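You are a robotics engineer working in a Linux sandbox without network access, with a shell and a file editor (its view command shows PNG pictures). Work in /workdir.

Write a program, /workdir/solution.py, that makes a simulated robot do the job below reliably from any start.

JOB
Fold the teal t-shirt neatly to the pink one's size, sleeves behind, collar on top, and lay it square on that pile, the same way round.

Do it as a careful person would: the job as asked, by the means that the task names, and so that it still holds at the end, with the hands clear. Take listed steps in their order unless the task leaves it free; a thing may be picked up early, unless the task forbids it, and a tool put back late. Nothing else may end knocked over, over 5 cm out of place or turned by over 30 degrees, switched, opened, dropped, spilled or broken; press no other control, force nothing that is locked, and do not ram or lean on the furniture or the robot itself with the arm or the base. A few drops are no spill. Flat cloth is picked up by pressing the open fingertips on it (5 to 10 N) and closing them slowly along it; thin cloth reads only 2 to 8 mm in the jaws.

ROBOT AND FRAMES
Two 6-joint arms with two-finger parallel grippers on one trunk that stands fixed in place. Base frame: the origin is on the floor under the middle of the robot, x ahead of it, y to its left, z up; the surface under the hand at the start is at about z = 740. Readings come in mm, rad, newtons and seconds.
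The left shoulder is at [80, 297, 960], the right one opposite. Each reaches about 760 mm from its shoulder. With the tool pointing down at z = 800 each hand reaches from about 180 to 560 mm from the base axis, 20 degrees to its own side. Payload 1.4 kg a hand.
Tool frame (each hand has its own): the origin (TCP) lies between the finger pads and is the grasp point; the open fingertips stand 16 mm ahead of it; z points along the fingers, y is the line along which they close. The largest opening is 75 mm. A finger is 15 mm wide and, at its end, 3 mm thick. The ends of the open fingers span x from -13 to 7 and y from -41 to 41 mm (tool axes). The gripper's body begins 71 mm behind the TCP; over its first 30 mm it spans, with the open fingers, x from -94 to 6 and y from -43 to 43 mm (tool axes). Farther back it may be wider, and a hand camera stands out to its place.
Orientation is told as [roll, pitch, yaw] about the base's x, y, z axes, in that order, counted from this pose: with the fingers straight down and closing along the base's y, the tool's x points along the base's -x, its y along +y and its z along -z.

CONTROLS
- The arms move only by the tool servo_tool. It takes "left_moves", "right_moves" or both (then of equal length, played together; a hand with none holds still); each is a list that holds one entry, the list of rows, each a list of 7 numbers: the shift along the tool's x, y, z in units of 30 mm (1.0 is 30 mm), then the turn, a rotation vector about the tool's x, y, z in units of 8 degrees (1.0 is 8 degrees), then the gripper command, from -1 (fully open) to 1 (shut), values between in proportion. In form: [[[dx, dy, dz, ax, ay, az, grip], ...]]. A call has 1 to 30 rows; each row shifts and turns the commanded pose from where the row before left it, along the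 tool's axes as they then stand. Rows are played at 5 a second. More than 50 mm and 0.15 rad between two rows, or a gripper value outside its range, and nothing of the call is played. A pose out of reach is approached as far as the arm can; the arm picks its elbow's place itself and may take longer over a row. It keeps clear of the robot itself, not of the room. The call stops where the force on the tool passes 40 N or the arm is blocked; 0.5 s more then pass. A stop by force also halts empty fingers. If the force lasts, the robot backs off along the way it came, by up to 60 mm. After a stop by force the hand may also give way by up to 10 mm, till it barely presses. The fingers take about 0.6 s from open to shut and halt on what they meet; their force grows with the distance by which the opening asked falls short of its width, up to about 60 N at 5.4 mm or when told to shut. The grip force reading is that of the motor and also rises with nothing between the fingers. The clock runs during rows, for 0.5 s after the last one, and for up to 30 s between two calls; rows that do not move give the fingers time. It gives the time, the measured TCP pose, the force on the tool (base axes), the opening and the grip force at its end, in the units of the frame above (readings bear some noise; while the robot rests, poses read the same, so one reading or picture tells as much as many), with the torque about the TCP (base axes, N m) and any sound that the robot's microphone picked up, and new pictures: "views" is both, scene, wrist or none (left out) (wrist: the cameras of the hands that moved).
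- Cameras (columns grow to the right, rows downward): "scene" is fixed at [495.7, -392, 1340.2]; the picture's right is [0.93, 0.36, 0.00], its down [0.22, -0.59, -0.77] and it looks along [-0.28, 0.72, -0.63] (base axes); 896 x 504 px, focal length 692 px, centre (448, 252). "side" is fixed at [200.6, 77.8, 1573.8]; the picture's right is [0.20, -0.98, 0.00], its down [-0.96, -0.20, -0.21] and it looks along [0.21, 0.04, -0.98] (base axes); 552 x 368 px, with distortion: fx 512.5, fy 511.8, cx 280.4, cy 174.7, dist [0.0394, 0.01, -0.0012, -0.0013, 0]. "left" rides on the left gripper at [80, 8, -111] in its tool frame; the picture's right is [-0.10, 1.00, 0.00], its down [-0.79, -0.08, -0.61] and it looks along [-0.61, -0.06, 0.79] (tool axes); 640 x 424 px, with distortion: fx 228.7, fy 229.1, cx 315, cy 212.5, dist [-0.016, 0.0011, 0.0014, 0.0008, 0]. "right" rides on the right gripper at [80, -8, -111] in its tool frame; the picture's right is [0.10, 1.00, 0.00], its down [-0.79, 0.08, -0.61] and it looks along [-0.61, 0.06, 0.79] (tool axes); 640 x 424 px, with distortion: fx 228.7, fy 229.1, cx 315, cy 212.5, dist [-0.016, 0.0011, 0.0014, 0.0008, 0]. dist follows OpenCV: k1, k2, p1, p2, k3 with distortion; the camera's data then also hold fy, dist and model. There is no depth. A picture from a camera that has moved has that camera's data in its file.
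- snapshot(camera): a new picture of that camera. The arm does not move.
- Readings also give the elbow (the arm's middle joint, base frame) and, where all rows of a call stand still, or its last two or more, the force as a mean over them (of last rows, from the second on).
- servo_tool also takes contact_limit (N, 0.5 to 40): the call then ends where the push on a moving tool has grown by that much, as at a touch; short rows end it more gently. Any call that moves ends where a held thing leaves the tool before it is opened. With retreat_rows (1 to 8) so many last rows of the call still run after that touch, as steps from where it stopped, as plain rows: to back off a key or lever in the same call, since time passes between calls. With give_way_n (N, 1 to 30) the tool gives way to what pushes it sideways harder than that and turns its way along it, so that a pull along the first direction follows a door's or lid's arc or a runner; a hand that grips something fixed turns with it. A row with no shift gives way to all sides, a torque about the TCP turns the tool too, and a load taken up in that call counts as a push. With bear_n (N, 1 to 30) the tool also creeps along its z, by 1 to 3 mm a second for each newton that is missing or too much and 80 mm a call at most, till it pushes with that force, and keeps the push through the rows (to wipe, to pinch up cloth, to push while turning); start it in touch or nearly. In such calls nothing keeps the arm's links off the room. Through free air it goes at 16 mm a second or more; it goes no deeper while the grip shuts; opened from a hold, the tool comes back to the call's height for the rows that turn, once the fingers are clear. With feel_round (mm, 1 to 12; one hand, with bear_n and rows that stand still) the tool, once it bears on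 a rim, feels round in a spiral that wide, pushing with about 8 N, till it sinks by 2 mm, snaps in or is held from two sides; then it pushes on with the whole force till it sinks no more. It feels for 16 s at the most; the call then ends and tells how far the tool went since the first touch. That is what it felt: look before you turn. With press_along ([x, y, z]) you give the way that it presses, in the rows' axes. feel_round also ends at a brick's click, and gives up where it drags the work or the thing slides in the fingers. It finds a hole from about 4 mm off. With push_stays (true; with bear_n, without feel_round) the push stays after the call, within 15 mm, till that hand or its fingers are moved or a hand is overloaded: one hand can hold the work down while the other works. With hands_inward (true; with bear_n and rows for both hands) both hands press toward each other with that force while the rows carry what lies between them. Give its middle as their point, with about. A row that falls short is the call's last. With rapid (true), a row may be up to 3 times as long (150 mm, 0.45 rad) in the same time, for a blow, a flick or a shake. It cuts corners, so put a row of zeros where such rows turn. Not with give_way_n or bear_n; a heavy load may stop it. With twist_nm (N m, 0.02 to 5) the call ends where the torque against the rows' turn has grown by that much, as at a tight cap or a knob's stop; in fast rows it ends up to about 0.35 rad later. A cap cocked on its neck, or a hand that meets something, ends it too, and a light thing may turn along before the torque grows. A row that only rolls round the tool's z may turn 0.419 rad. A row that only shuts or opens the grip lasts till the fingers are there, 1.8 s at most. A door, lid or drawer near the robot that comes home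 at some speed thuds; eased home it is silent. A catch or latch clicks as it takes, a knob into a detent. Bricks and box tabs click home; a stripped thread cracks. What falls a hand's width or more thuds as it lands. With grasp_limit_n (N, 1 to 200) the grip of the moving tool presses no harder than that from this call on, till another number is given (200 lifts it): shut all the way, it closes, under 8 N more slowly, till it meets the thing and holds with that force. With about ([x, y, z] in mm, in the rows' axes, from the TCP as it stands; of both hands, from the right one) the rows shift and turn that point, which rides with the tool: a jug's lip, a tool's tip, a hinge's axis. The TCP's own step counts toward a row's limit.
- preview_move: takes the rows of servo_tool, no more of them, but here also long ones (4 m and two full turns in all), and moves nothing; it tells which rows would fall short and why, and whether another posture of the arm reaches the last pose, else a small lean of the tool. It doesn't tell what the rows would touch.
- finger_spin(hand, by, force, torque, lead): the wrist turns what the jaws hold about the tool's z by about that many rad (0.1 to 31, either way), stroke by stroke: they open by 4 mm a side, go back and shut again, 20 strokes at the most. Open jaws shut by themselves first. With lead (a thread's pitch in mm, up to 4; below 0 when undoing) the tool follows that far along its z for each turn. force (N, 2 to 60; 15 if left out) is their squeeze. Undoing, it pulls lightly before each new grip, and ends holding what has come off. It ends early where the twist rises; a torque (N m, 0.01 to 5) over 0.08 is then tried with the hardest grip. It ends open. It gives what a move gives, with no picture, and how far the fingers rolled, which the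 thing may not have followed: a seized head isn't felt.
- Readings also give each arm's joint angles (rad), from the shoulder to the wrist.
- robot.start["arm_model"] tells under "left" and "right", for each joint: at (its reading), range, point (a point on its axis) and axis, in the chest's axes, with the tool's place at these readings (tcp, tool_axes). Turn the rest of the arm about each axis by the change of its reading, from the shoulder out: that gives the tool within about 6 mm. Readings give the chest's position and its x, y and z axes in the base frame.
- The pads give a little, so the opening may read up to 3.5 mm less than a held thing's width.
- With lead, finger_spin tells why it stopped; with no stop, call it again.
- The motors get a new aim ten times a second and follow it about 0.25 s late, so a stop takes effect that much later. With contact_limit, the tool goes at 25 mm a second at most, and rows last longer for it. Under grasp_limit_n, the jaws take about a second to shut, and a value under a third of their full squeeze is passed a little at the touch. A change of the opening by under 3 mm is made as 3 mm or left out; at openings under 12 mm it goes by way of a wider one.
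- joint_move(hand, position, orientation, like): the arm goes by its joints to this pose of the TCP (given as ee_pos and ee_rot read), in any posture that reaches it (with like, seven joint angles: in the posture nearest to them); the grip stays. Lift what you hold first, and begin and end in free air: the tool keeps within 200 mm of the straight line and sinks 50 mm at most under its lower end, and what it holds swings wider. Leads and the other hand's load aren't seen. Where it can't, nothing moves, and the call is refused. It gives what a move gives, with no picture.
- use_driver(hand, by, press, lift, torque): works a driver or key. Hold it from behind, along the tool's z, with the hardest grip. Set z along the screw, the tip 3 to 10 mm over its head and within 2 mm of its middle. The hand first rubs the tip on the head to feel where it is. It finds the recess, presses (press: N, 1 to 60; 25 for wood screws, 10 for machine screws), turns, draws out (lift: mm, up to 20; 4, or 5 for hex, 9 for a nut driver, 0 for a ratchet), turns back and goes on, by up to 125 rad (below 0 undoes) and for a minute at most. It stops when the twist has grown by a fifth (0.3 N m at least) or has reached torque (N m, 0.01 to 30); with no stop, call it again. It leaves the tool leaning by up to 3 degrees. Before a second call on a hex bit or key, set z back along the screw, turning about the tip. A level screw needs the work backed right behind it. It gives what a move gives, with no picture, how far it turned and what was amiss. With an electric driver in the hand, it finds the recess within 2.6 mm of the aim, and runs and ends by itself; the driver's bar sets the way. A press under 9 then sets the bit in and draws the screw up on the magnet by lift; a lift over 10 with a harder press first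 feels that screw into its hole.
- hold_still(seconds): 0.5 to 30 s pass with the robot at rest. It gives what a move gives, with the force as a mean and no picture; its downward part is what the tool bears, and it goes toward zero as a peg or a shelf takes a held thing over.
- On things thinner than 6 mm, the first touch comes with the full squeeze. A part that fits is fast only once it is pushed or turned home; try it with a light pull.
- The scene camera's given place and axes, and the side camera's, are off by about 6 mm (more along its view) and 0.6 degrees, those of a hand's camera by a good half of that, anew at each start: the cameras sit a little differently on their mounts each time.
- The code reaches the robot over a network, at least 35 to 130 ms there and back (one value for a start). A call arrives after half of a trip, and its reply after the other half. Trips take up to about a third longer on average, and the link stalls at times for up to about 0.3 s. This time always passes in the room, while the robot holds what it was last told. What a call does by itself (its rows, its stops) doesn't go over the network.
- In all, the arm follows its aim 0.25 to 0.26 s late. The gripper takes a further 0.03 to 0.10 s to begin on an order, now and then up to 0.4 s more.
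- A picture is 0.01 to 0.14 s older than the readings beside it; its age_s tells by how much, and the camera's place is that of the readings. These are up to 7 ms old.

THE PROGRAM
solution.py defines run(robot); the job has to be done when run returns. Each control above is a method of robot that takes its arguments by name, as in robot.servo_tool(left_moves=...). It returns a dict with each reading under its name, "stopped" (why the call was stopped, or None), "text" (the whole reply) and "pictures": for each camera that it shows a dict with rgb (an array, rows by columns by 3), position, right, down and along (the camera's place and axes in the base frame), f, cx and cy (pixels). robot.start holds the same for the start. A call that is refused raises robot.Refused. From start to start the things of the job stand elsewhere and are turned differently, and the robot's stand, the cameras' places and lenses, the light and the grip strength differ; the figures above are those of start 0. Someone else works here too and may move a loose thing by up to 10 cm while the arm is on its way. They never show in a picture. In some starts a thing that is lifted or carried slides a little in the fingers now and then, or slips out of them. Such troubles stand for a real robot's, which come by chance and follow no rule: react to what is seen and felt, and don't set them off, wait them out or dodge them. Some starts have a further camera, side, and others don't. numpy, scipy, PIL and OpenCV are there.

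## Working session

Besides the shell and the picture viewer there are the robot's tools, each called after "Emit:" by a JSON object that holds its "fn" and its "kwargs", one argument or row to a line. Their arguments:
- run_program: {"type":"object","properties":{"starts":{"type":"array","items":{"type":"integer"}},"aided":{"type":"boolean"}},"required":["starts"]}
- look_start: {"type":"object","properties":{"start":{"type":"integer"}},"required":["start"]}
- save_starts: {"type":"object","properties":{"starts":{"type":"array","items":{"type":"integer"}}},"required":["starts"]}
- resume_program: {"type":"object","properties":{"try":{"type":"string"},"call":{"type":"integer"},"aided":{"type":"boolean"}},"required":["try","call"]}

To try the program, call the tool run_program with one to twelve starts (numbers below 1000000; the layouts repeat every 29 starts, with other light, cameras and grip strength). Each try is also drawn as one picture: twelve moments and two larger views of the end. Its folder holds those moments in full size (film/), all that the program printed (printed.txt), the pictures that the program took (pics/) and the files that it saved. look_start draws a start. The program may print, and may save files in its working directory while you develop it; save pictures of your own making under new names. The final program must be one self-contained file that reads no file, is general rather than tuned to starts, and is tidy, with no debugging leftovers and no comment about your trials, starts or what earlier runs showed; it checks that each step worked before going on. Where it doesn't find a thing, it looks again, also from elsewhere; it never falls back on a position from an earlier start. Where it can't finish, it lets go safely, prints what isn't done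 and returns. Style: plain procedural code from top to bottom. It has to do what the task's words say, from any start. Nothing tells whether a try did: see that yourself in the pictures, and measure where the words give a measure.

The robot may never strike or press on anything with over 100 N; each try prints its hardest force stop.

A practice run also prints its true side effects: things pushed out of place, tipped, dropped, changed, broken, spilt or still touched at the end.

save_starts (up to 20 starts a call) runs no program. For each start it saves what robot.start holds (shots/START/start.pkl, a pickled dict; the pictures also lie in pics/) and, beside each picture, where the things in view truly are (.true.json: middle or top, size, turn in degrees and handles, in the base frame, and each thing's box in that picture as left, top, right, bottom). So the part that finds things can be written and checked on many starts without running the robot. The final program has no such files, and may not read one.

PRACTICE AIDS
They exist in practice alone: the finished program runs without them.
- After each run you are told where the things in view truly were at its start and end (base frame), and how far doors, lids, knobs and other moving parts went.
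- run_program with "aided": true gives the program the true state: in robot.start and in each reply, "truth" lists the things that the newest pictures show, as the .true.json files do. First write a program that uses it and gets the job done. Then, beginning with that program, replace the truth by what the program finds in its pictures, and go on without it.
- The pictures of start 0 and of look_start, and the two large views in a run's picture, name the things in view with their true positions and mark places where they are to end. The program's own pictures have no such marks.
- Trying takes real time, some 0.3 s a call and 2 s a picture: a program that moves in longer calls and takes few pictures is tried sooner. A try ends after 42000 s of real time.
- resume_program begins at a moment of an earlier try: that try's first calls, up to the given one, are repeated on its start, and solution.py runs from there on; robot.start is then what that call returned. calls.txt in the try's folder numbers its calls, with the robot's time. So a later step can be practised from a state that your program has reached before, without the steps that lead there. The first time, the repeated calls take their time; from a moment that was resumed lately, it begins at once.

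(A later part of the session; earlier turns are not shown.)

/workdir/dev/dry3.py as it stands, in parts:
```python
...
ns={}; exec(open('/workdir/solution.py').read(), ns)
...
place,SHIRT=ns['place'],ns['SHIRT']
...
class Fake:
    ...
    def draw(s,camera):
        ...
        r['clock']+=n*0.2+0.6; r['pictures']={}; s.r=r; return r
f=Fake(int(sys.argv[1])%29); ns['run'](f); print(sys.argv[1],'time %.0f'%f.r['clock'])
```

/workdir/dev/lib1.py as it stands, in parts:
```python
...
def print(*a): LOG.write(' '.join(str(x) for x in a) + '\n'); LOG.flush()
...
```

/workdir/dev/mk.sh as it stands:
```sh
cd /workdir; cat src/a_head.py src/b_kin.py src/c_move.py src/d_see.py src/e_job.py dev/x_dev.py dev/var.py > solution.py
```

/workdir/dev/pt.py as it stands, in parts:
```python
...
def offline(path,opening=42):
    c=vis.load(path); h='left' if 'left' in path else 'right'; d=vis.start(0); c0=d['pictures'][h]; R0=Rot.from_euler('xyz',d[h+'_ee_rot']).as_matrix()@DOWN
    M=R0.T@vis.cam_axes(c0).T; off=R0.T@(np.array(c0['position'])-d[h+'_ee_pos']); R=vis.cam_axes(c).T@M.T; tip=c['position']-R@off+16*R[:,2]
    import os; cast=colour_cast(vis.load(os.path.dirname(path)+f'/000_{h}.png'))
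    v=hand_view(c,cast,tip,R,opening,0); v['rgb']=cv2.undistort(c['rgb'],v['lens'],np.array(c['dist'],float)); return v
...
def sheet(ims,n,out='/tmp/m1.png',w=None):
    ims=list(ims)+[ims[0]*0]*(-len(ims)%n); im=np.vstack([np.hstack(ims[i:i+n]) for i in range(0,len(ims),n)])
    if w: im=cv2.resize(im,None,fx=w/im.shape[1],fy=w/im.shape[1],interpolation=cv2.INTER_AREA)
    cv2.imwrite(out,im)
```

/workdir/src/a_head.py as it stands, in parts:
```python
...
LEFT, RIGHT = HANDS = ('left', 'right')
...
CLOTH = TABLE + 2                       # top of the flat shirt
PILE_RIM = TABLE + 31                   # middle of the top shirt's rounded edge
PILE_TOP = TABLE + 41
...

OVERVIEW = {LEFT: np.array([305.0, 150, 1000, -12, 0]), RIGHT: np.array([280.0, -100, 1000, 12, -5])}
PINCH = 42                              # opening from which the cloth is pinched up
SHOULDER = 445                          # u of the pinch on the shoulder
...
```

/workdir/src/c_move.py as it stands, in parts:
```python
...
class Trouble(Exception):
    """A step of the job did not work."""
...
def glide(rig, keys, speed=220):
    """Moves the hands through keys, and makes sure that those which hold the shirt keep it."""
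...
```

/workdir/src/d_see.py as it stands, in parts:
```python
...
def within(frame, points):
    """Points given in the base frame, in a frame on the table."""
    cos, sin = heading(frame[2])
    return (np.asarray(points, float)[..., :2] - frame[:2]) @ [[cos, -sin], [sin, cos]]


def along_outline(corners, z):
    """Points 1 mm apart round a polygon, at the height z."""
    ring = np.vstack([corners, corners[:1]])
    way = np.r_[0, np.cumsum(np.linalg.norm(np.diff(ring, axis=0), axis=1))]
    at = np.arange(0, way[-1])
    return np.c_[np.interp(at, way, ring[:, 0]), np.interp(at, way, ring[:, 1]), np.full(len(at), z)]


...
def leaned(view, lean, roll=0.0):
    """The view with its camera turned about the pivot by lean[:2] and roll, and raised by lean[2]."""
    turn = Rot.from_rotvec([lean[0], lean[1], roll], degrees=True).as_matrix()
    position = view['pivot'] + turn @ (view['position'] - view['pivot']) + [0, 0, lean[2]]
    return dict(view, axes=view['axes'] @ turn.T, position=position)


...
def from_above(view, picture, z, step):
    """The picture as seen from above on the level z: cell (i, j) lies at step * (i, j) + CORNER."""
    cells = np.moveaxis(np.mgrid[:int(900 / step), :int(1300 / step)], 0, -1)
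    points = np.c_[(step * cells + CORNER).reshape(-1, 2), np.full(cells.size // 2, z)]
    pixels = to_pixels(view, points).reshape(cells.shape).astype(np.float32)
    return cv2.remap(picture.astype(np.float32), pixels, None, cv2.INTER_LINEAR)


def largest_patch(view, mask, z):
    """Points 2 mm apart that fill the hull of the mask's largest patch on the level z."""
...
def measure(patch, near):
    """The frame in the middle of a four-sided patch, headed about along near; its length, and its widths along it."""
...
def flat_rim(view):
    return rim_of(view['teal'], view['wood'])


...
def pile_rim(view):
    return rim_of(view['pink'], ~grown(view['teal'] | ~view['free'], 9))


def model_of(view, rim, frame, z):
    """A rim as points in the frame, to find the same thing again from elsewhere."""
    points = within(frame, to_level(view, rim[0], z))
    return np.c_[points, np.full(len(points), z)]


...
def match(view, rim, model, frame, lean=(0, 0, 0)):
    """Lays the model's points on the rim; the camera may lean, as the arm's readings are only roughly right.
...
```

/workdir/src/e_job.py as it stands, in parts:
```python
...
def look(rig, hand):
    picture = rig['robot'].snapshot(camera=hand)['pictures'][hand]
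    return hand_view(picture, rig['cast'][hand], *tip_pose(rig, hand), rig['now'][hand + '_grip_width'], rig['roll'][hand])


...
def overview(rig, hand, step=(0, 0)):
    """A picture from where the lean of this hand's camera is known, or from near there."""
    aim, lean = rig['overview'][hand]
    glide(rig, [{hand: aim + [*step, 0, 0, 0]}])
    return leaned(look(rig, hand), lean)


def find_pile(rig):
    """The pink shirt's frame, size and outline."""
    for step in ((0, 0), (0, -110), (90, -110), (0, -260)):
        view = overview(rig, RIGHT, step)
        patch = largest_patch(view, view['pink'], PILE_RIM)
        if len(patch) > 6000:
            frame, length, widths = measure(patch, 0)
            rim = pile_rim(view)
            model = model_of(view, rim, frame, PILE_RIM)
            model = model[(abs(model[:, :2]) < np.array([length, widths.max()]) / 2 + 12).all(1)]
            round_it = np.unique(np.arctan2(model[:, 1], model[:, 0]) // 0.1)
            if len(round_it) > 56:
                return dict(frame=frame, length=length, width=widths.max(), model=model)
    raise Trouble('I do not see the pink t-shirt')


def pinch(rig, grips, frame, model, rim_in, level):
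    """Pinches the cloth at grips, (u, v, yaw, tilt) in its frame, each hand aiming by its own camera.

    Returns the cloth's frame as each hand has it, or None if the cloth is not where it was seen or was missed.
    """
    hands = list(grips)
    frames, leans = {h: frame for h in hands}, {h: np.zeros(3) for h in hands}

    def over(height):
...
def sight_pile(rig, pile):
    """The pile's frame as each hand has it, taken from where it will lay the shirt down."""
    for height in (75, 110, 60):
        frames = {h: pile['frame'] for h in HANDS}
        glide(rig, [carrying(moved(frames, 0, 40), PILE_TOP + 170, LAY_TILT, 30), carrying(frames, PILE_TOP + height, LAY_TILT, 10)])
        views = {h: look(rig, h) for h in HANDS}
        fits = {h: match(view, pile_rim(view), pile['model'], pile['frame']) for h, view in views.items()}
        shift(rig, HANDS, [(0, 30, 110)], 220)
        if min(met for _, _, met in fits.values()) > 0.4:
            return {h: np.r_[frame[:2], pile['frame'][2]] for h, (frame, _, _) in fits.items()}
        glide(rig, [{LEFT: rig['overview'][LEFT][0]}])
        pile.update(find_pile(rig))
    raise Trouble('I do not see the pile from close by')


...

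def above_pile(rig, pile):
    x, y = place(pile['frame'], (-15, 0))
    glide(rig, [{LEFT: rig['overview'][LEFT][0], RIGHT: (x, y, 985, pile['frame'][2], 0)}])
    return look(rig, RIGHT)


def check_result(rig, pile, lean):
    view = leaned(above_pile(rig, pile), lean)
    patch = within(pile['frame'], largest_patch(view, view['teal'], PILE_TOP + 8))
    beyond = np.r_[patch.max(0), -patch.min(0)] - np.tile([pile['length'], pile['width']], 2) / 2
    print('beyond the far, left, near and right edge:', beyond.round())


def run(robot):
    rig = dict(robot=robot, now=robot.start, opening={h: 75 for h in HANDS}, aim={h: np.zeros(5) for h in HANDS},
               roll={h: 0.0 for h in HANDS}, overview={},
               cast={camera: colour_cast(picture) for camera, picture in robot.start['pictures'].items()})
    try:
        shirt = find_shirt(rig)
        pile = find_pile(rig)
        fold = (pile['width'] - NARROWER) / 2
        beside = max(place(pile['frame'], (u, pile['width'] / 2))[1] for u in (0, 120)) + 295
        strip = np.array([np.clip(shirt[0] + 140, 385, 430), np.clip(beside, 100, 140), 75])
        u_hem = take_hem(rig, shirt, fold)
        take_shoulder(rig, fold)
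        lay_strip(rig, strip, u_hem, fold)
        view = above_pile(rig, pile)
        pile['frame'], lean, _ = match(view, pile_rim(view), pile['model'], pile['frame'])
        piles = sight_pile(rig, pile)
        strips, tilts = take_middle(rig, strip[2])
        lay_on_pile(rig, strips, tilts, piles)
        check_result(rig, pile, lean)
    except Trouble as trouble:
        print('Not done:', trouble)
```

```bash
cd /workdir; cat > /tmp/dbg.py <<'EOF'
import re
src=open('/workdir/dev/dry3.py').read().replace("f=Fake(int(sys.argv[1])%29); ns['run'](f)","""f=Fake(int(sys.argv[1])%29)
ims=[]; _l=ns['look']
def lk(rig,h):
    v=_l(rig,h); im=f.draw(h)['rgb'][:,:,::-1].copy(); im[~v['free']]//=2
    for x,y in ns['pile_rim'](v)[0].round().astype(int): im[y,x]=(0,255,255)
    ims.append(im); return v
ns['look']=lk
ns['run'](f); ims+=[ims[0]*0]*(-len(ims)%3); cv2.imwrite('/tmp/m1.png',np.vstack([np.hstack(ims[i:i+3]) for i in range(0,len(ims),3)]))""")
exec(src)
EOF
cd /tmp/dry; python3 /tmp/dbg.py 0
```

```text
Not done: I do not see the pink t-shirt
0 time 7
```

View /tmp/m1.png

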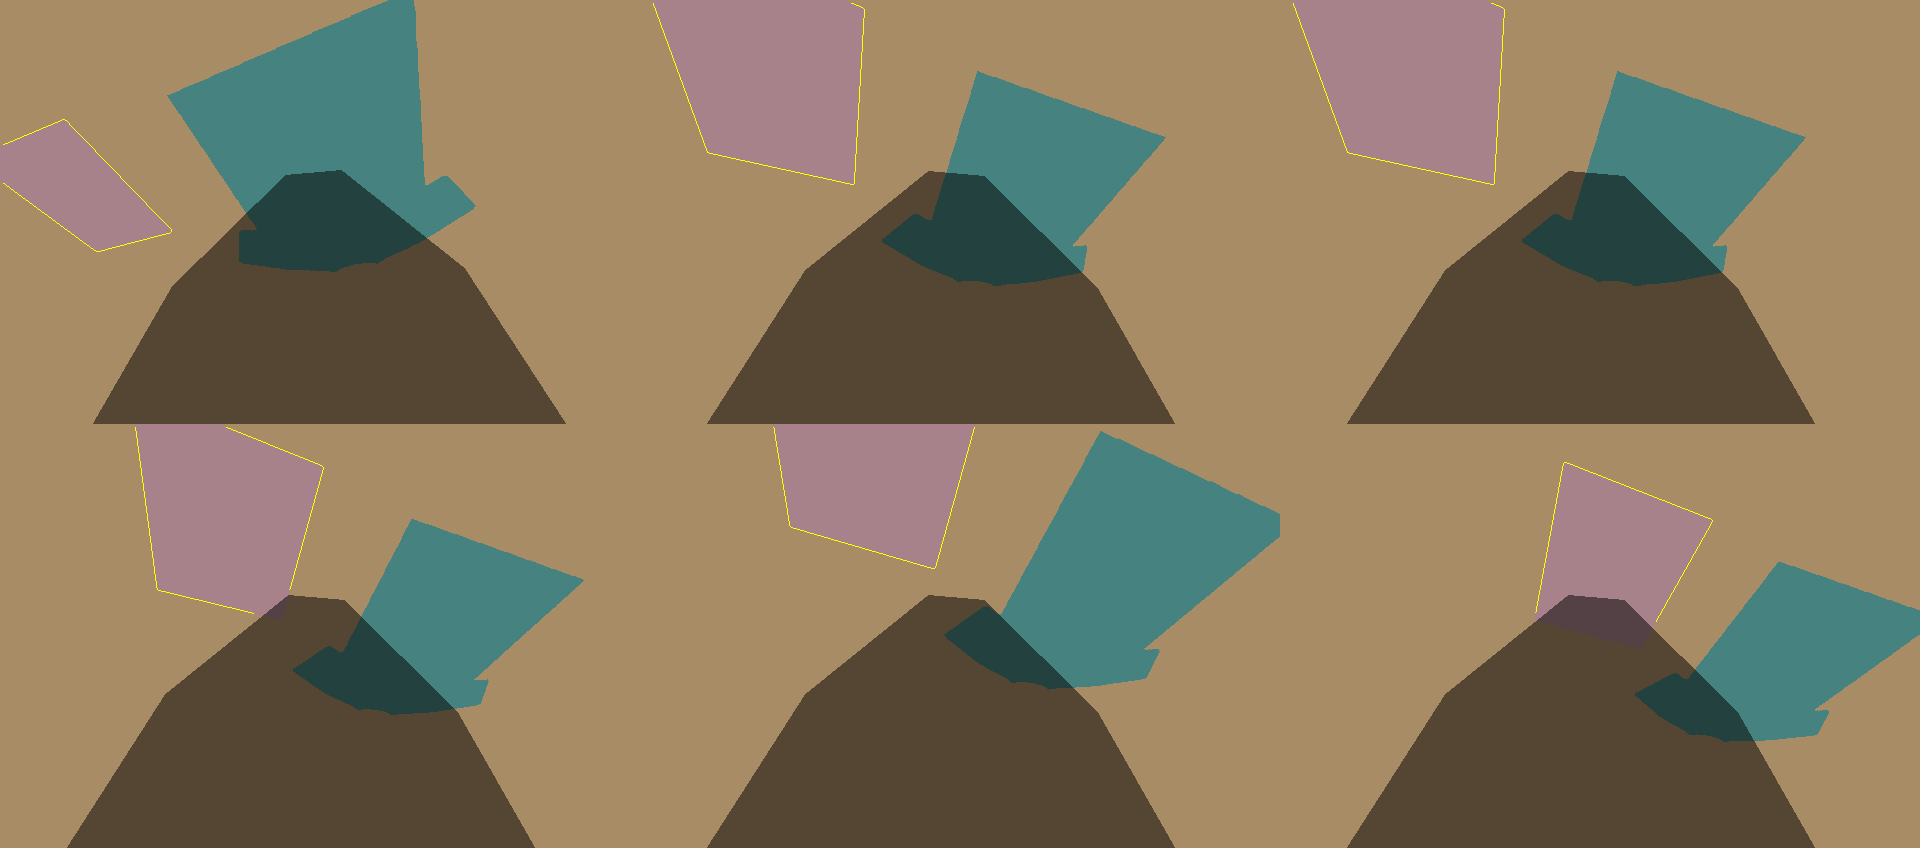

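```bash
cd /workdir; cat > /tmp/t.py <<'EOF'
exec(open('/workdir/dev/pt.py').read())
ims=[]
for s in (0,1,5,12,13,16,21,27):
    v=offline(f'/workdir/shots/{s}/pics/000_right.png',75)
    top=np.dstack([from_above(v,v['rgb'][...,c],PILE_RIM,1.5) for c in (2,1,0)]).astype(np.uint8)
    m=from_above(v,v['pink'],PILE_RIM,1.5)>0.5
    rims=cv2.findContours(m.astype(np.uint8),cv2.RETR_LIST,cv2.CHAIN_APPROX_NONE)[0]; top=np.ascontiguousarray(top); cv2.drawContours(top,rims,-1,(0,255,255),1)
    ims.append(np.ascontiguousarray(top[50:450,80:420][::-1,::-1]))
    p=largest_patch(v,v['pink'],PILE_RIM); print(s, measure(p,0) if len(p)>3000 else None)
sheet(ims,4)
EOF
python3 /tmp/t.py
```

```text
0 (array([ 323. , -304.2,   -4.7]), np.float64(228.41018616663723), array([154.5, 164.7, 180.5, 192.5, 196.8, 199. , 202.9, 202.8, 204.9]))
1 (array([ 317. , -342.5,    2.7]), np.float64(232.98647809643097), array([184.3, 196.3, 202.2, 202.3, 204.4, 206.2, 206.4, 210.2, 210.2]))
5 (array([ 346. , -319.5,   -5.5]), np.float64(225.16113257754347), array([188.9, 196.8, 199.4, 202.8, 203.4, 205.2, 207. , 207.3, 207.3]))
12 (array([ 330.2, -318.6,    9.1]), np.float64(204.9424003276925), array([213.4, 215. , 216.7, 217.6, 217.6, 219. , 219.3, 219.3, 220.3]))
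13 (array([ 497.3, -292.8,  -31.7]), np.float64(285.07011944445503), array([104.9, 123.8, 137.6, 148.2, 140.4, 120.9,  98.2,  76.5,  53.2]))
16 (array([ 327. , -321.5,  -19.5]), np.float64(275.54030567764505), array([122.1, 141. , 158.1, 174.6, 190.3, 209.3, 222.6, 224.5, 203.7]))
21 (array([ 413.5, -321.5,   14.2]), np.float64(237.0357803900838), array([195.5, 198.9, 200.8, 204.7, 207.1, 209.6, 211. , 213. , 215.8]))
27 (array([ 432.2, -294.4,  -11.8]), np.float64(227.52184994830827), array([183.9, 185.9, 189.8, 190.2, 192.2, 185.1, 173. , 156.5, 142.4]))
```

View /tmp/m1.png

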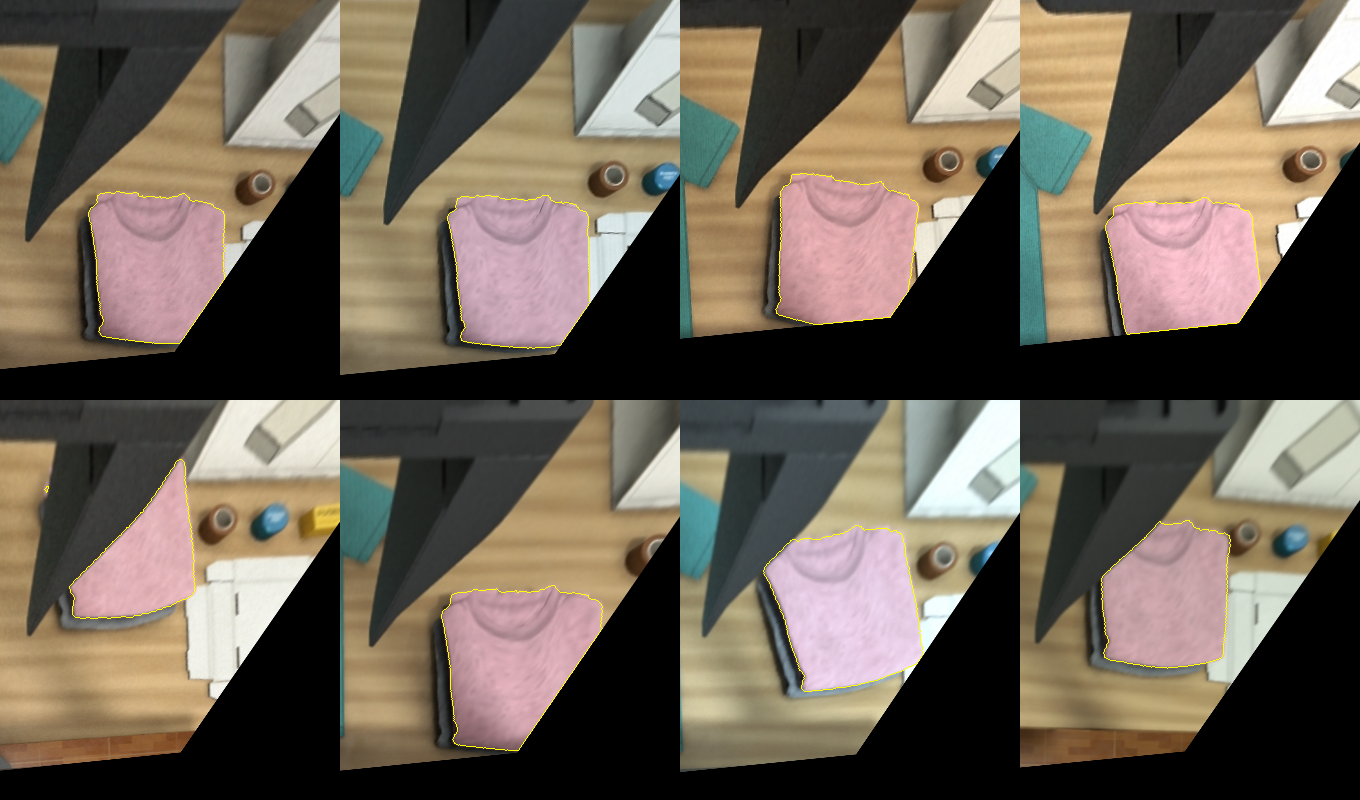

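```bash
cd /workdir; python3 - <<'EOF'
p='src/e_job.py'; s=open(p).read()
a=s.index('def find_pile(rig):'); b=s.index('def pinch(')
s=s[:a]+'''def beside_pile(rig, middle):
    """The right hand's picture from where it has the whole pile in view."""
    glide(rig, [{RIGHT: (*np.maximum(middle + VIEWPOINT, [255, -260]), 995, -4, -4)}])
    return look(rig, RIGHT)


def spot_pile(rig):
    """Roughly the middle of the pink shirt."""
    for step in ((0, 0), (110, -110), (0, -280)):
        view = overview(rig, RIGHT, step)
        patch = largest_patch(view, view['pink'], PILE_RIM)
        if len(patch) > 4000:
            return patch.mean(0)
    raise Trouble('I do not see the pink t-shirt')


def measure_pile(rig, shirt):
    """The pink shirt's frame, size and outline. The flat shirt in the same picture tells how the camera leans."""
    middle = spot_pile(rig)
    for _ in range(4):
        view = beside_pile(rig, middle)
        _, lean, met = match(view, flat_rim(view), along_outline(SHIRT, CLOTH), shirt, rig['overview'][RIGHT][1])
        lean = lean if met > 0.5 else rig['overview'][RIGHT][1]
        view = leaned(view, lean)
        patch = largest_patch(view, view['pink'], PILE_RIM)
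        if len(patch) < 4000:
            middle = spot_pile(rig)
            continue
        frame, length, widths = measure(patch, 0)
        model = model_of(view, pile_rim(view), frame, PILE_RIM)
        model = model[(abs(model[:, :2]) < np.array([length, widths.max()]) / 2 + 12).all(1)]
        if len(np.unique(np.arctan2(model[:, 1], model[:, 0]) // 0.1)) > 59 and np.ptp(widths) < 30:
            return dict(frame=frame, length=length, width=widths.max(), model=model, lean=lean)
        middle = frame[:2]
    raise Trouble('I do not see the whole of the pink t-shirt')


def find_pile(rig, pile):
    """Looks where the pile is by now."""
    middle = pile['frame'][:2]
    for _ in range(4):
        view = beside_pile(rig, middle)
        seen = leaned(view, pile['lean'])
        patch = largest_patch(seen, seen['pink'], PILE_RIM)
        if len(patch) < 4000:
            middle = spot_pile(rig)
            continue
        frame, lean, met = match(view, pile_rim(view), pile['model'], measure(patch, pile['frame'][2])[0], pile['lean'])
        if met > 0.7 and np.linalg.norm(frame[:2] - middle) < 30:
            return pile.update(frame=frame, lean=lean)
        middle = frame[:2]
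    raise Trouble('I have lost sight of the pile')


'''+s[b:]
s=s.replace("""        glide(rig, [{LEFT: rig['overview'][LEFT][0]}])
        pile.update(find_pile(rig))
""","""        glide(rig, [{LEFT: rig['overview'][LEFT][0]}])
        find_pile(rig, pile)
""")
a=s.index('def above_pile('); b=s.index('def run(')
s=s[:a]+'''def check_result(rig, pile):
    glide(rig, [{LEFT: rig['overview'][LEFT][0], RIGHT: (*rig['aim'][RIGHT][:2], 950, 0, 0)}])
    view = leaned(beside_pile(rig, pile['frame'][:2]), pile['lean'])
    patch = within(pile['frame'], largest_patch(view, view['teal'], PILE_TOP + 8))
    beyond = np.r_[patch.max(0), -patch.min(0)] - np.tile([pile['length'], pile['width']], 2) / 2
    print('beyond the far, left, near and right edge:', beyond.round())


'''+s[b:]
s=s.replace("pile = find_pile(rig)\n","pile = measure_pile(rig, shirt)\n")
s=s.replace("""        view = above_pile(rig, pile)
        pile['frame'], lean, _ = match(view, pile_rim(view), pile['model'], pile['frame'])
""","""        glide(rig, [{h: rig['overview'][h][0] for h in HANDS}])
        find_pile(rig, pile)
""").replace("check_result(rig, pile, lean)","check_result(rig, pile)")
open(p,'w').write(s)
p='src/a_head.py'; s=open(p).read()
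s=s.replace("PINCH = 42 ","VIEWPOINT = np.array([-55, 215])        # where, from the pile's middle, the right hand sees all of it\nPINCH = 42 ")
s=s.replace("RIGHT: np.array([280.0, -100, 1000, 12, -5])","RIGHT: np.array([280.0, -100, 1000, 8, -5])")
open(p,'w').write(s)
EOF
bash dev/mk.sh; cd /tmp/dry; time python3 /workdir/dev/dry3.py 0 v; cat log.txt | grep -v '^ *[0-9]' | head -40
```

```text
0 find_shirt/servo_tool        rows 4 gap 113@3 margin {'l': 0.03, 'r': 0.05} body {'l': 99, 'r': 99} wall 329 lean {'l': 1, 'r': 4} 
0 measure_pile/spot_pile/overvie rows 2 gap 113@0 margin {'r': 0.06} body {'r': 99} wall 313 lean {'r': 4} 
0 measure_pile/beside_pile/servo rows 2 gap 114@0 margin {'r': 0.04} body {'r': 99} wall 313 lean {'r': 3} 
0 measure_pile/beside_pile/servo rows 3 gap 118@0 margin {'r': 0.05} body {'r': 99} wall 313 lean {'r': 3} 
0 take_hem/servo_tool          rows 5 gap 148@0 margin {'l': 0.08} body {'l': 99} wall 338 lean {'l': 10} 
0 take_hem/pinch/servo_tool    rows 7 gap 126@5 margin {'r': 0.07} body {'r': 56} wall 338 lean {'r': 12} 
0 take_hem/pinch/servo_tool    rows 3 gap 139@0 margin {'r': 0.5} body {'r': 37} wall 338 lean {'r': 12} 
0 take_hem/pinch/bear/servo_tool rows 8 gap 141@6 margin {'r': 0.55} body {'r': 33} wall 338 lean {'r': 12} 
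0 take_hem/pinch/bear/servo_tool rows 11 gap 138@10 margin {'r': 0.56} body {'r': 33} wall 338 lean {'r': 12} 
0 take_hem/pinch/set_fingers/ser rows 2 gap 138@0 margin {'r': 0.56} body {'r': 35} wall 338 lean {'r': 12} 
0 take_hem/shift/servo_tool    rows 4 gap 125@3 margin {'r': 0.41} body {'r': 40} wall 338 lean {'r': 12} 
0 take_hem/servo_tool          rows 8 gap 128@0 margin {'r': 0.39} body {'r': 44} wall 338 lean {'r': 0} 
0 take_shoulder/servo_tool     rows 6 gap 93@5 margin {'l': 0.45} body {'l': 99} wall 332 lean {'l': 25} 
0 take_shoulder/pinch/servo_tool rows 7 gap -11@5 margin {'l': 0.08} body {'l': 99} wall 257 lean {'l': 40} <<<
0 take_shoulder/pinch/servo_tool rows 2 gap 4@0 margin {'l': 0.11} body {'l': 245} wall 157 lean {'l': 44} <<<
0 take_shoulder/pinch/shift/serv rows 5 gap -6@4 margin {'l': 0.1} body {'l': 99} wall 172 lean {'l': 46} <<<
0 take_shoulder/servo_tool     rows 8 gap 1@0 margin {'l': 0.23} body {'l': 99} wall 304 lean {'l': 25} <<<
0 take_shoulder/pinch/servo_tool rows 8 gap 31@6 margin {'l': 0.06} body {'l': 99} wall 295 lean {'l': 33} 
0 take_shoulder/pinch/servo_tool rows 3 gap 35@0 margin {'l': 0.08} body {'l': 99} wall 181 lean {'l': 32} 
0 take_shoulder/pinch/bear/servo rows 8 gap 40@6 margin {'l': 0.09} body {'l': 249} wall 179 lean {'l': 32} 
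0 take_shoulder/pinch/bear/servo rows 11 gap 37@10 margin {'l': 0.18} body {'l': 235} wall 179 lean {'l': 32} 
0 take_shoulder/pinch/set_finger rows 2 gap 37@0 margin {'l': 0.39} body {'l': 235} wall 179 lean {'l': 32} 
0 take_shoulder/shift/servo_tool rows 4 gap 29@2 margin {'l': 0.27} body {'l': 99} wall 190 lean {'l': 32} 
0 lay_strip/servo_tool         rows 21 gap 36@0 margin {'l': 0.12, 'r': 0.05} body {'l': 99, 'r': 55} wall 341 lean {'l': 42, 'r': 31} 
0 lay_strip/servo_tool         rows 27 gap 173@12 margin {'l': 0.06, 'r': 0.05} body {'l': 99, 'r': 64} wall 380 lean {'l': 27, 'r': 0} 
0 lay_strip/let_go/set_fingers/s rows 2 gap 189@0 margin {'l': 0.76, 'r': 0.71} body {'l': 99, 'r': 99} wall 324 lean {'l': 27, 'r': 0} 
0 lay_strip/let_go/shift/servo_t rows 5 gap 189@1 margin {'l': 0.52, 'r': 0.45} body {'l': 99, 'r': 99} wall 321 lean {'l': 27, 'r': 0} 
0 servo_tool                   rows 12 gap 113@11 margin {'l': 0.03, 'r': 0.06} body {'l': 99, 'r': 99} wall 319 lean {'l': 1, 'r': 4} 
0 find_pile/beside_pile/servo_to rows 2 gap 116@0 margin {'r': 0.05} body {'r': 99} wall 313 lean {'r': 3} 
0 sight_pile/servo_tool        rows 17 gap 79@16 margin {'l': 0.05, 'r': 0.04} body {'l': 99, 'r': 99} wall 308 lean {'l': 39, 'r': 10} 
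0 sight_pile/shift/servo_tool  rows 4 gap 79@1 margin {'l': 0.12, 'r': 0.04} body {'l': 99, 'r': 99} wall 162 lean {'l': 41, 'r': 10} 
0 take_middle/servo_tool       rows 15 gap 86@0 margin {'l': 0.03, 'r': 0.04} body {'l': 99, 'r': 99} wall 313 lean {'l': 1, 'r': 0} 
0 take_middle/find_strip/overvie rows 2 gap 226@0 margin {'l': 0.03} body {'l': 99} wall 313 lean {'l': 1} 
0 take_middle/servo_tool       rows 9 gap 71@8 margin {'l': 0.09, 'r': 0.08} body {'l': 67, 'r': 99} wall 349 lean {'l': 31, 'r': 25} 
0 take_middle/pinch/servo_tool rows 4 gap 21@2 margin {'l': 0.49, 'r': 0.11} body {'l': 23, 'r': 99} wall 336 lean {'l': 31, 'r': 18} 
0 take_middle/pinch/servo_tool rows 3 gap 22@0 margin {'l': 0.47, 'r': 0.22} body {'l': 23, 'r': 99} wall 276 lean {'l': 31, 'r': 18} 
0 take_middle/pinch/bear/servo_t rows 8 gap 24@0 margin {'l': 0.44, 'r': 0.28} body {'l': 20, 'r': 99} wall 264 lean {'l': 31, 'r': 18} 
0 take_middle/pinch/bear/servo_t rows 11 gap 29@0 margin {'l': 0.37, 'r': 0.33} body {'l': 5, 'r': 142} wall 261 lean {'l': 31, 'r': 18} 
0 take_middle/pinch/set_fingers/ rows 2 gap 45@0 margin {'l': 0.37, 'r': 0.44} body {'l': 5, 'r': 142} wall 261 lean {'l': 31, 'r': 18} 
0 take_middle/shift/servo_tool rows 4 gap 28@3 margin {'l': 0.4, 'r': 0.34} body {'l': 6, 'r': 99} wall 298 lean {'l': 26, 'r': 18} 
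0 lay_on_pile/servo_tool       rows 27 gap 35@0 margin {'l': 0.05, 'r': 0.04} body {'l': 22, 'r': 99} wall 344 lean {'l': 68, 'r': 19} 
0 lay_on_pile/servo_tool       rows 17 gap 51@14 margin {'l': 0.04, 'r': 0.06} body {'l': 18, 'r': 19} wall 171 lean {'l': 33, 'r': 10} 
0 lay_on_pile/let_go/set_fingers rows 2 gap 51@0 margin {'l': 0.49, 'r': 0.68} body {'l': 18, 'r': 19} wall 95 lean {'l': 33, 'r': 10} 
0 lay_on_pile/let_go/shift/servo rows 4 gap 51@0 margin {'l': 0.28, 'r': 0.45} body {'l': 19, 'r': 19} wall 113 lean {'l': 33, 'r': 10} 
0 check_result/servo_tool      rows 14 gap 64@0 margin {'l': 0.03, 'r': 0.23} body {'l': 27, 'r': 25} wall 313 lean {'l': 1, 'r': 0} 
0 check_result/beside_pile/servo rows 8 gap 128@7 margin {'r': 0.05} body {'r': 82} wall 313 lean {'r': 3} 
beyond the far, left, near and right edge: [ 3. -2. -0.  2.]
0 time 96
VAR {}
    match find_shirt frame [229.3 117.2   1.2] moved [-1.5  8.2 -2.8] lean [0.1 0.  0.1] met 1.00 859
    match find_shirt frame [229.3 116.9   1.2] moved [-1.4  7.8 -2.8] lean [-0.   0.   0.3] met 1.00 751
    match find_shirt/true_heading frame [227.  117.5   1.1] moved [-2.2  0.2 -0.1] lean [ 0.   0.2 -0.8] met 1.00 872
    match find_shirt frame [229.2 117.4   1.1] moved [-0.   0.1 -0. ] lean [0.1 0.  0.1] met 1.00 859
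    match find_shirt frame [229.4 116.9   1.1] moved [ 0.1  0.  -0. ] lean [-0.   0.   0.3] met 1.00 751
    match measure_pile frame [229.3 116.7   1.1] moved [-0.1 -0.1 -0. ] lean [-0.   0.   0.6] met 1.00 801
    measure measure_pile/measure [ 334. -323.    0.] len 244 [214. 214. 214. 214. 214. 214. 214. 214. 214.]
    match measure_pile frame [229.1 116.7   1.1] moved [-0.3 -0.1  0. ] lean [-0.   0.   0.4] met 1.00 856
    measure measure_pile/measure [ 334. -323.   -0.] len 244 [214. 214. 214. 214. 214. 214. 214. 214. 214.]
    match take_hem/pinch/sight frame [229.2 116.6   1.1] moved [-0.2 -0.3 -0. ] lean [-0.   0.   0.1] met 1.00 1051
    match take_hem/pinch/sight frame [229.1 116.8   1.1] moved [-0.1  0.2 -0. ] lean [ 0.  -0.  -0.4] met 1.00 975
    match take_shoulder frame [115.6  -2.6   1.5] moved [ 0.4 -7.1 -0.5] lean [-0.7  0.5  2.3] met 0.61 562
    match take_shoulder/pinch/sight frame [146.1  35.4  -3.2] moved [30.5 38.  -4.7] lean [ 1.3 -3.2  7.6] met 0.67 636
    match take_shoulder/pinch/sight frame [150.8  81.  -10.7] moved [ 4.8 45.5 -7.6] lean [ 2.9 -0.4  5.7] met 0.85 634
    match take_shoulder frame [116.9 -14.7  11.9] moved [ 2.4 -2.6  1.9] lean [ 0.1 -0.1  0.3] met 1.00 500
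    match take_shoulder/pinch/sight frame [117.  -14.4  11.9] moved [0.1 0.3 0. ] lean [ 0.2  0.  -0.1] met 1.00 634
    match take_shoulder/pinch/sight frame [116.5 -14.2  11.8] moved [-0.6  0.2 -0.1] lean [ 0.1  0.3 -0.1] met 1.00 634
    measure find_pile/measure [ 334. -323.   -0.] len 244 [214. 214. 214. 214. 214. 214. 214. 214. 214.]
    match find_pile frame [ 333.5 -322.8    0.1] moved [-0.5  0.2  0.1] lean [0.  0.2 0.9] met 0.99 629
    match sight_pile frame [ 333.6 -322.8    0.1] moved [ 0.1 -0.   0. ] lean [ 0.   0.2 -0. ] met 0.96 617
    match sight_pile frame [ 334.1 -321.6    0. ] moved [ 0.6  1.2 -0.1] lean [ 0.5  0.1 -0.5] met 0.97 430
    measure take_middle/find_strip/measure [387.1 108.3  75. ] len 502 [208. 209. 209. 208. 209. 208. 208. 209. 208.]
    match take_middle/pinch/sight frame [386.6 106.6  75.1] moved [-0.2 -0.9  0.1] lean [-0.1 -0.  -0. ] met 1.00 1268
    match take_middle/pinch/sight frame [387.8 104.   75.6] moved [ 0.9 -3.4  0.6] lean [-0.5 -0.1  1.2] met 1.00 634
    match take_middle/pinch/sight frame [386.5 106.1  75.2] moved [-0.1 -0.5  0.1] lean [-0.1 -0.   0. ] met 1.00 1268
    match take_middle/pinch/sight frame [390.   99.5  76.6] moved [ 2.2 -4.5  1. ] lean [-1.1 -0.2  2.9] met 0.90 634
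real	0m7.113s
user	0m7.422s
sys	0m0.558s
```

```bash
cd /tmp/dry; sed -i "s/ns\['pile_rim'\](v)/ns['flat_rim'](v)/" /tmp/dbg.py; python3 /tmp/dbg.py 0 >/dev/null; python3 -c "
import cv2; im=cv2.imread('/tmp/m1.png'); cv2.imwrite('/tmp/m1.png',cv2.resize(im,None,fx=.6,fy=.6,interpolation=cv2.INTER_AREA))"; ls /workdir/runs/009_start12/pics | head -60; head -30 /workdir/runs/009_start12/log.txt
```

```text
000_left.json
000_left.png
000_right.json
000_right.png
000_scene.json
000_scene.png
000_side.json
000_side.png
007_right.json
007_right.png
007_scene.json
007_scene.png
009_left.json
009_left.png
015_left.json
015_left.png
015_right.json
015_right.png
015_scene.json
015_scene.png
016_left.json
016_left.png
016_right.json
016_right.png
016_scene.json
016_scene.png
017_side.json
017_side.png
022_left.json
022_left.png
022_right.json
022_right.png
022_scene.json
022_scene.png
023_side.json
023_side.png
026_left.json
026_left.png
026_right.json
026_right.png
026_scene.json
026_scene.png
030_left.json
030_left.png
030_right.json
030_right.png
030_scene.json
030_scene.png
031_side.json
031_side.png
032_left.json
032_left.png
032_right.json
032_right.png
032_scene.json
032_scene.png
033_side.json
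033_side.png
034_left.json
034_left.png
  1 pre       t=1.4 l [416.1 260.1 931.3] [ -0. -10.   0.] F [-3. -0. -0.] w 75.0 0.0 
  1 pre       t=1.4 r [269.  -29.4 901.9] [0. 0. 5.] F [-2. -2. -0.] w 75.0 0.1 
  2 A1 over   t=3.1 r [225.4 -13.3 770.5] [-0. 11.  5.] F [-2. -2.  2.] w 42.0 0.1 
  3 A1 down   t=4.1 r [220.8 -12.1 756. ] [ 0. 12.  5.] F [-1. -0.  1.] w 42.0 0.1 
  4 A1 press  t=6.3 r [220.7 -11.7 748.6] [ 0. 12.  5.] F [1. 0. 6.] w 42.0 0.4 
  5 A1 shut   t=9.4 r [219.7 -10.2 748.3] [ 0. 13.  5.] F [-0. -2.  8.] w 3.0 44.3 
  6 A1 pull   t=11.8 r [236.4 -98.  903.4] [-1. -0. 30.] F [-1.  1. -3.] w 3.0 43.7 
      err {'r': [-4.0, 2.0, -17.0]}
   TRUE [[118, 38, 727], [217, -97, 834], [521, -197, 742], [422, 305, 742]] [595.0, 72.0, 742.0] 919.0 wall 147
  7 A2 over   t=14.6 l [568.5 -36.7 773. ] [  0. -31.  -6.] F [-8.  7.  0.] w 42.0 0.2 
  8 A2 down   t=15.6 l [566.1 -34.4 756.1] [  0. -30.  -6.] F [ 1. -1.  1.] w 42.0 0.1 
  9 A2 press  t=17.9 l [571.9 -38.9 748.5] [ -1. -31.  -5.] F [-0.  0.  3.] w 42.0 0.2 
 10 A2 shut   t=22.1 l [584.4 -43.4 748.2] [ -2. -34.  -5.] F [ 5. -3.  6.] w 3.0 60.6 
 11 A lift    t=28.4 l [ 501.6  313.2 1111.6] [-14. -35.  67.] F [-7.  0. -5.] w 2.7 59.3 
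 11 A lift    t=28.4 r [ 416.7  -85.1 1134. ] [-26. -22.  85.] F [1. 1. 0.] w 3.0 43.6 
      err {'l': [12.0, -9.0, -23.0], 'r': [-1.0, 2.0, -1.0]}
 12 A top     t=30.1 l [ 489.1  320.1 1125.3] [-19. -35.  72.] F [ 2. -2.  2.] w 2.7 59.7 
 12 A top     t=30.1 r [ 418.6  -85.4 1130.3] [-25. -20.  85.] F [-0.  1. -1.] w 3.0 43.7 
   TRUE [[420, -122, 883], [451, -96, 1087], [503, 258, 977], [440, 252, 772]] [511.0, 353.0, 1031.0] 1159.0 wall 602
 13 A lay1    t=33.5 l [319.7 352.2 960.2] [ -1. -27.  72.] F [ 2. -2.  1.] w 2.7 60.0 
 13 A lay1    t=33.5 r [248.8 -58.2 959. ] [-1.  0. 80.] F [2. 4. 1.] w 3.0 43.9 
   TRUE [[284, -84, 742], [246, -71, 891], [343, 296, 809], [421, 240, 741]] [311.0, 396.0, 867.0] 976.0 wall 708
 15 A lay2    t=37.4 l [530.  316.9 755. ] [ -1. -26.  70.] F [-5. -1.  1.] w 2.7 60.1 
 15 A lay2    t=37.4 r [454.5 -93.3 754.9] [-1. -1. 80.] F [-4.  0.  1.] w 3.0 43.5 
   TRUE [[313, -89, 742], [400, -104, 742], [406, 281, 745], [443, 234, 741]] [452.0, 373.0, 742.0] 772.0 wall 829
 16 A open    t=38.6 l [530.4 320.1 755.5] [ -1. -27.  70.] F [-6.  0.  1.] w 21.6 0.1 
 16 A open    t=38.6 r [453.9 -96.2 754.9] [-0. -0. 80.] F [-0.  1.  0.] w 21.9 0.1 
 17 A off     t=40.2 l [554.2 318.  818. ] [  1. -27.  70.] F [-1.  0. -1.] w 21.6 0.1 
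 17 A off     t=40.2 r [ 474.2 -103.4  817.7] [ 1.  1. 80.] F [ 1.  1. -0.] w 21.9 0.1 
      err {'l': [-1.0, 2.0, -7.0], 'r': [-4.0, -3.0, -7.0]}
```

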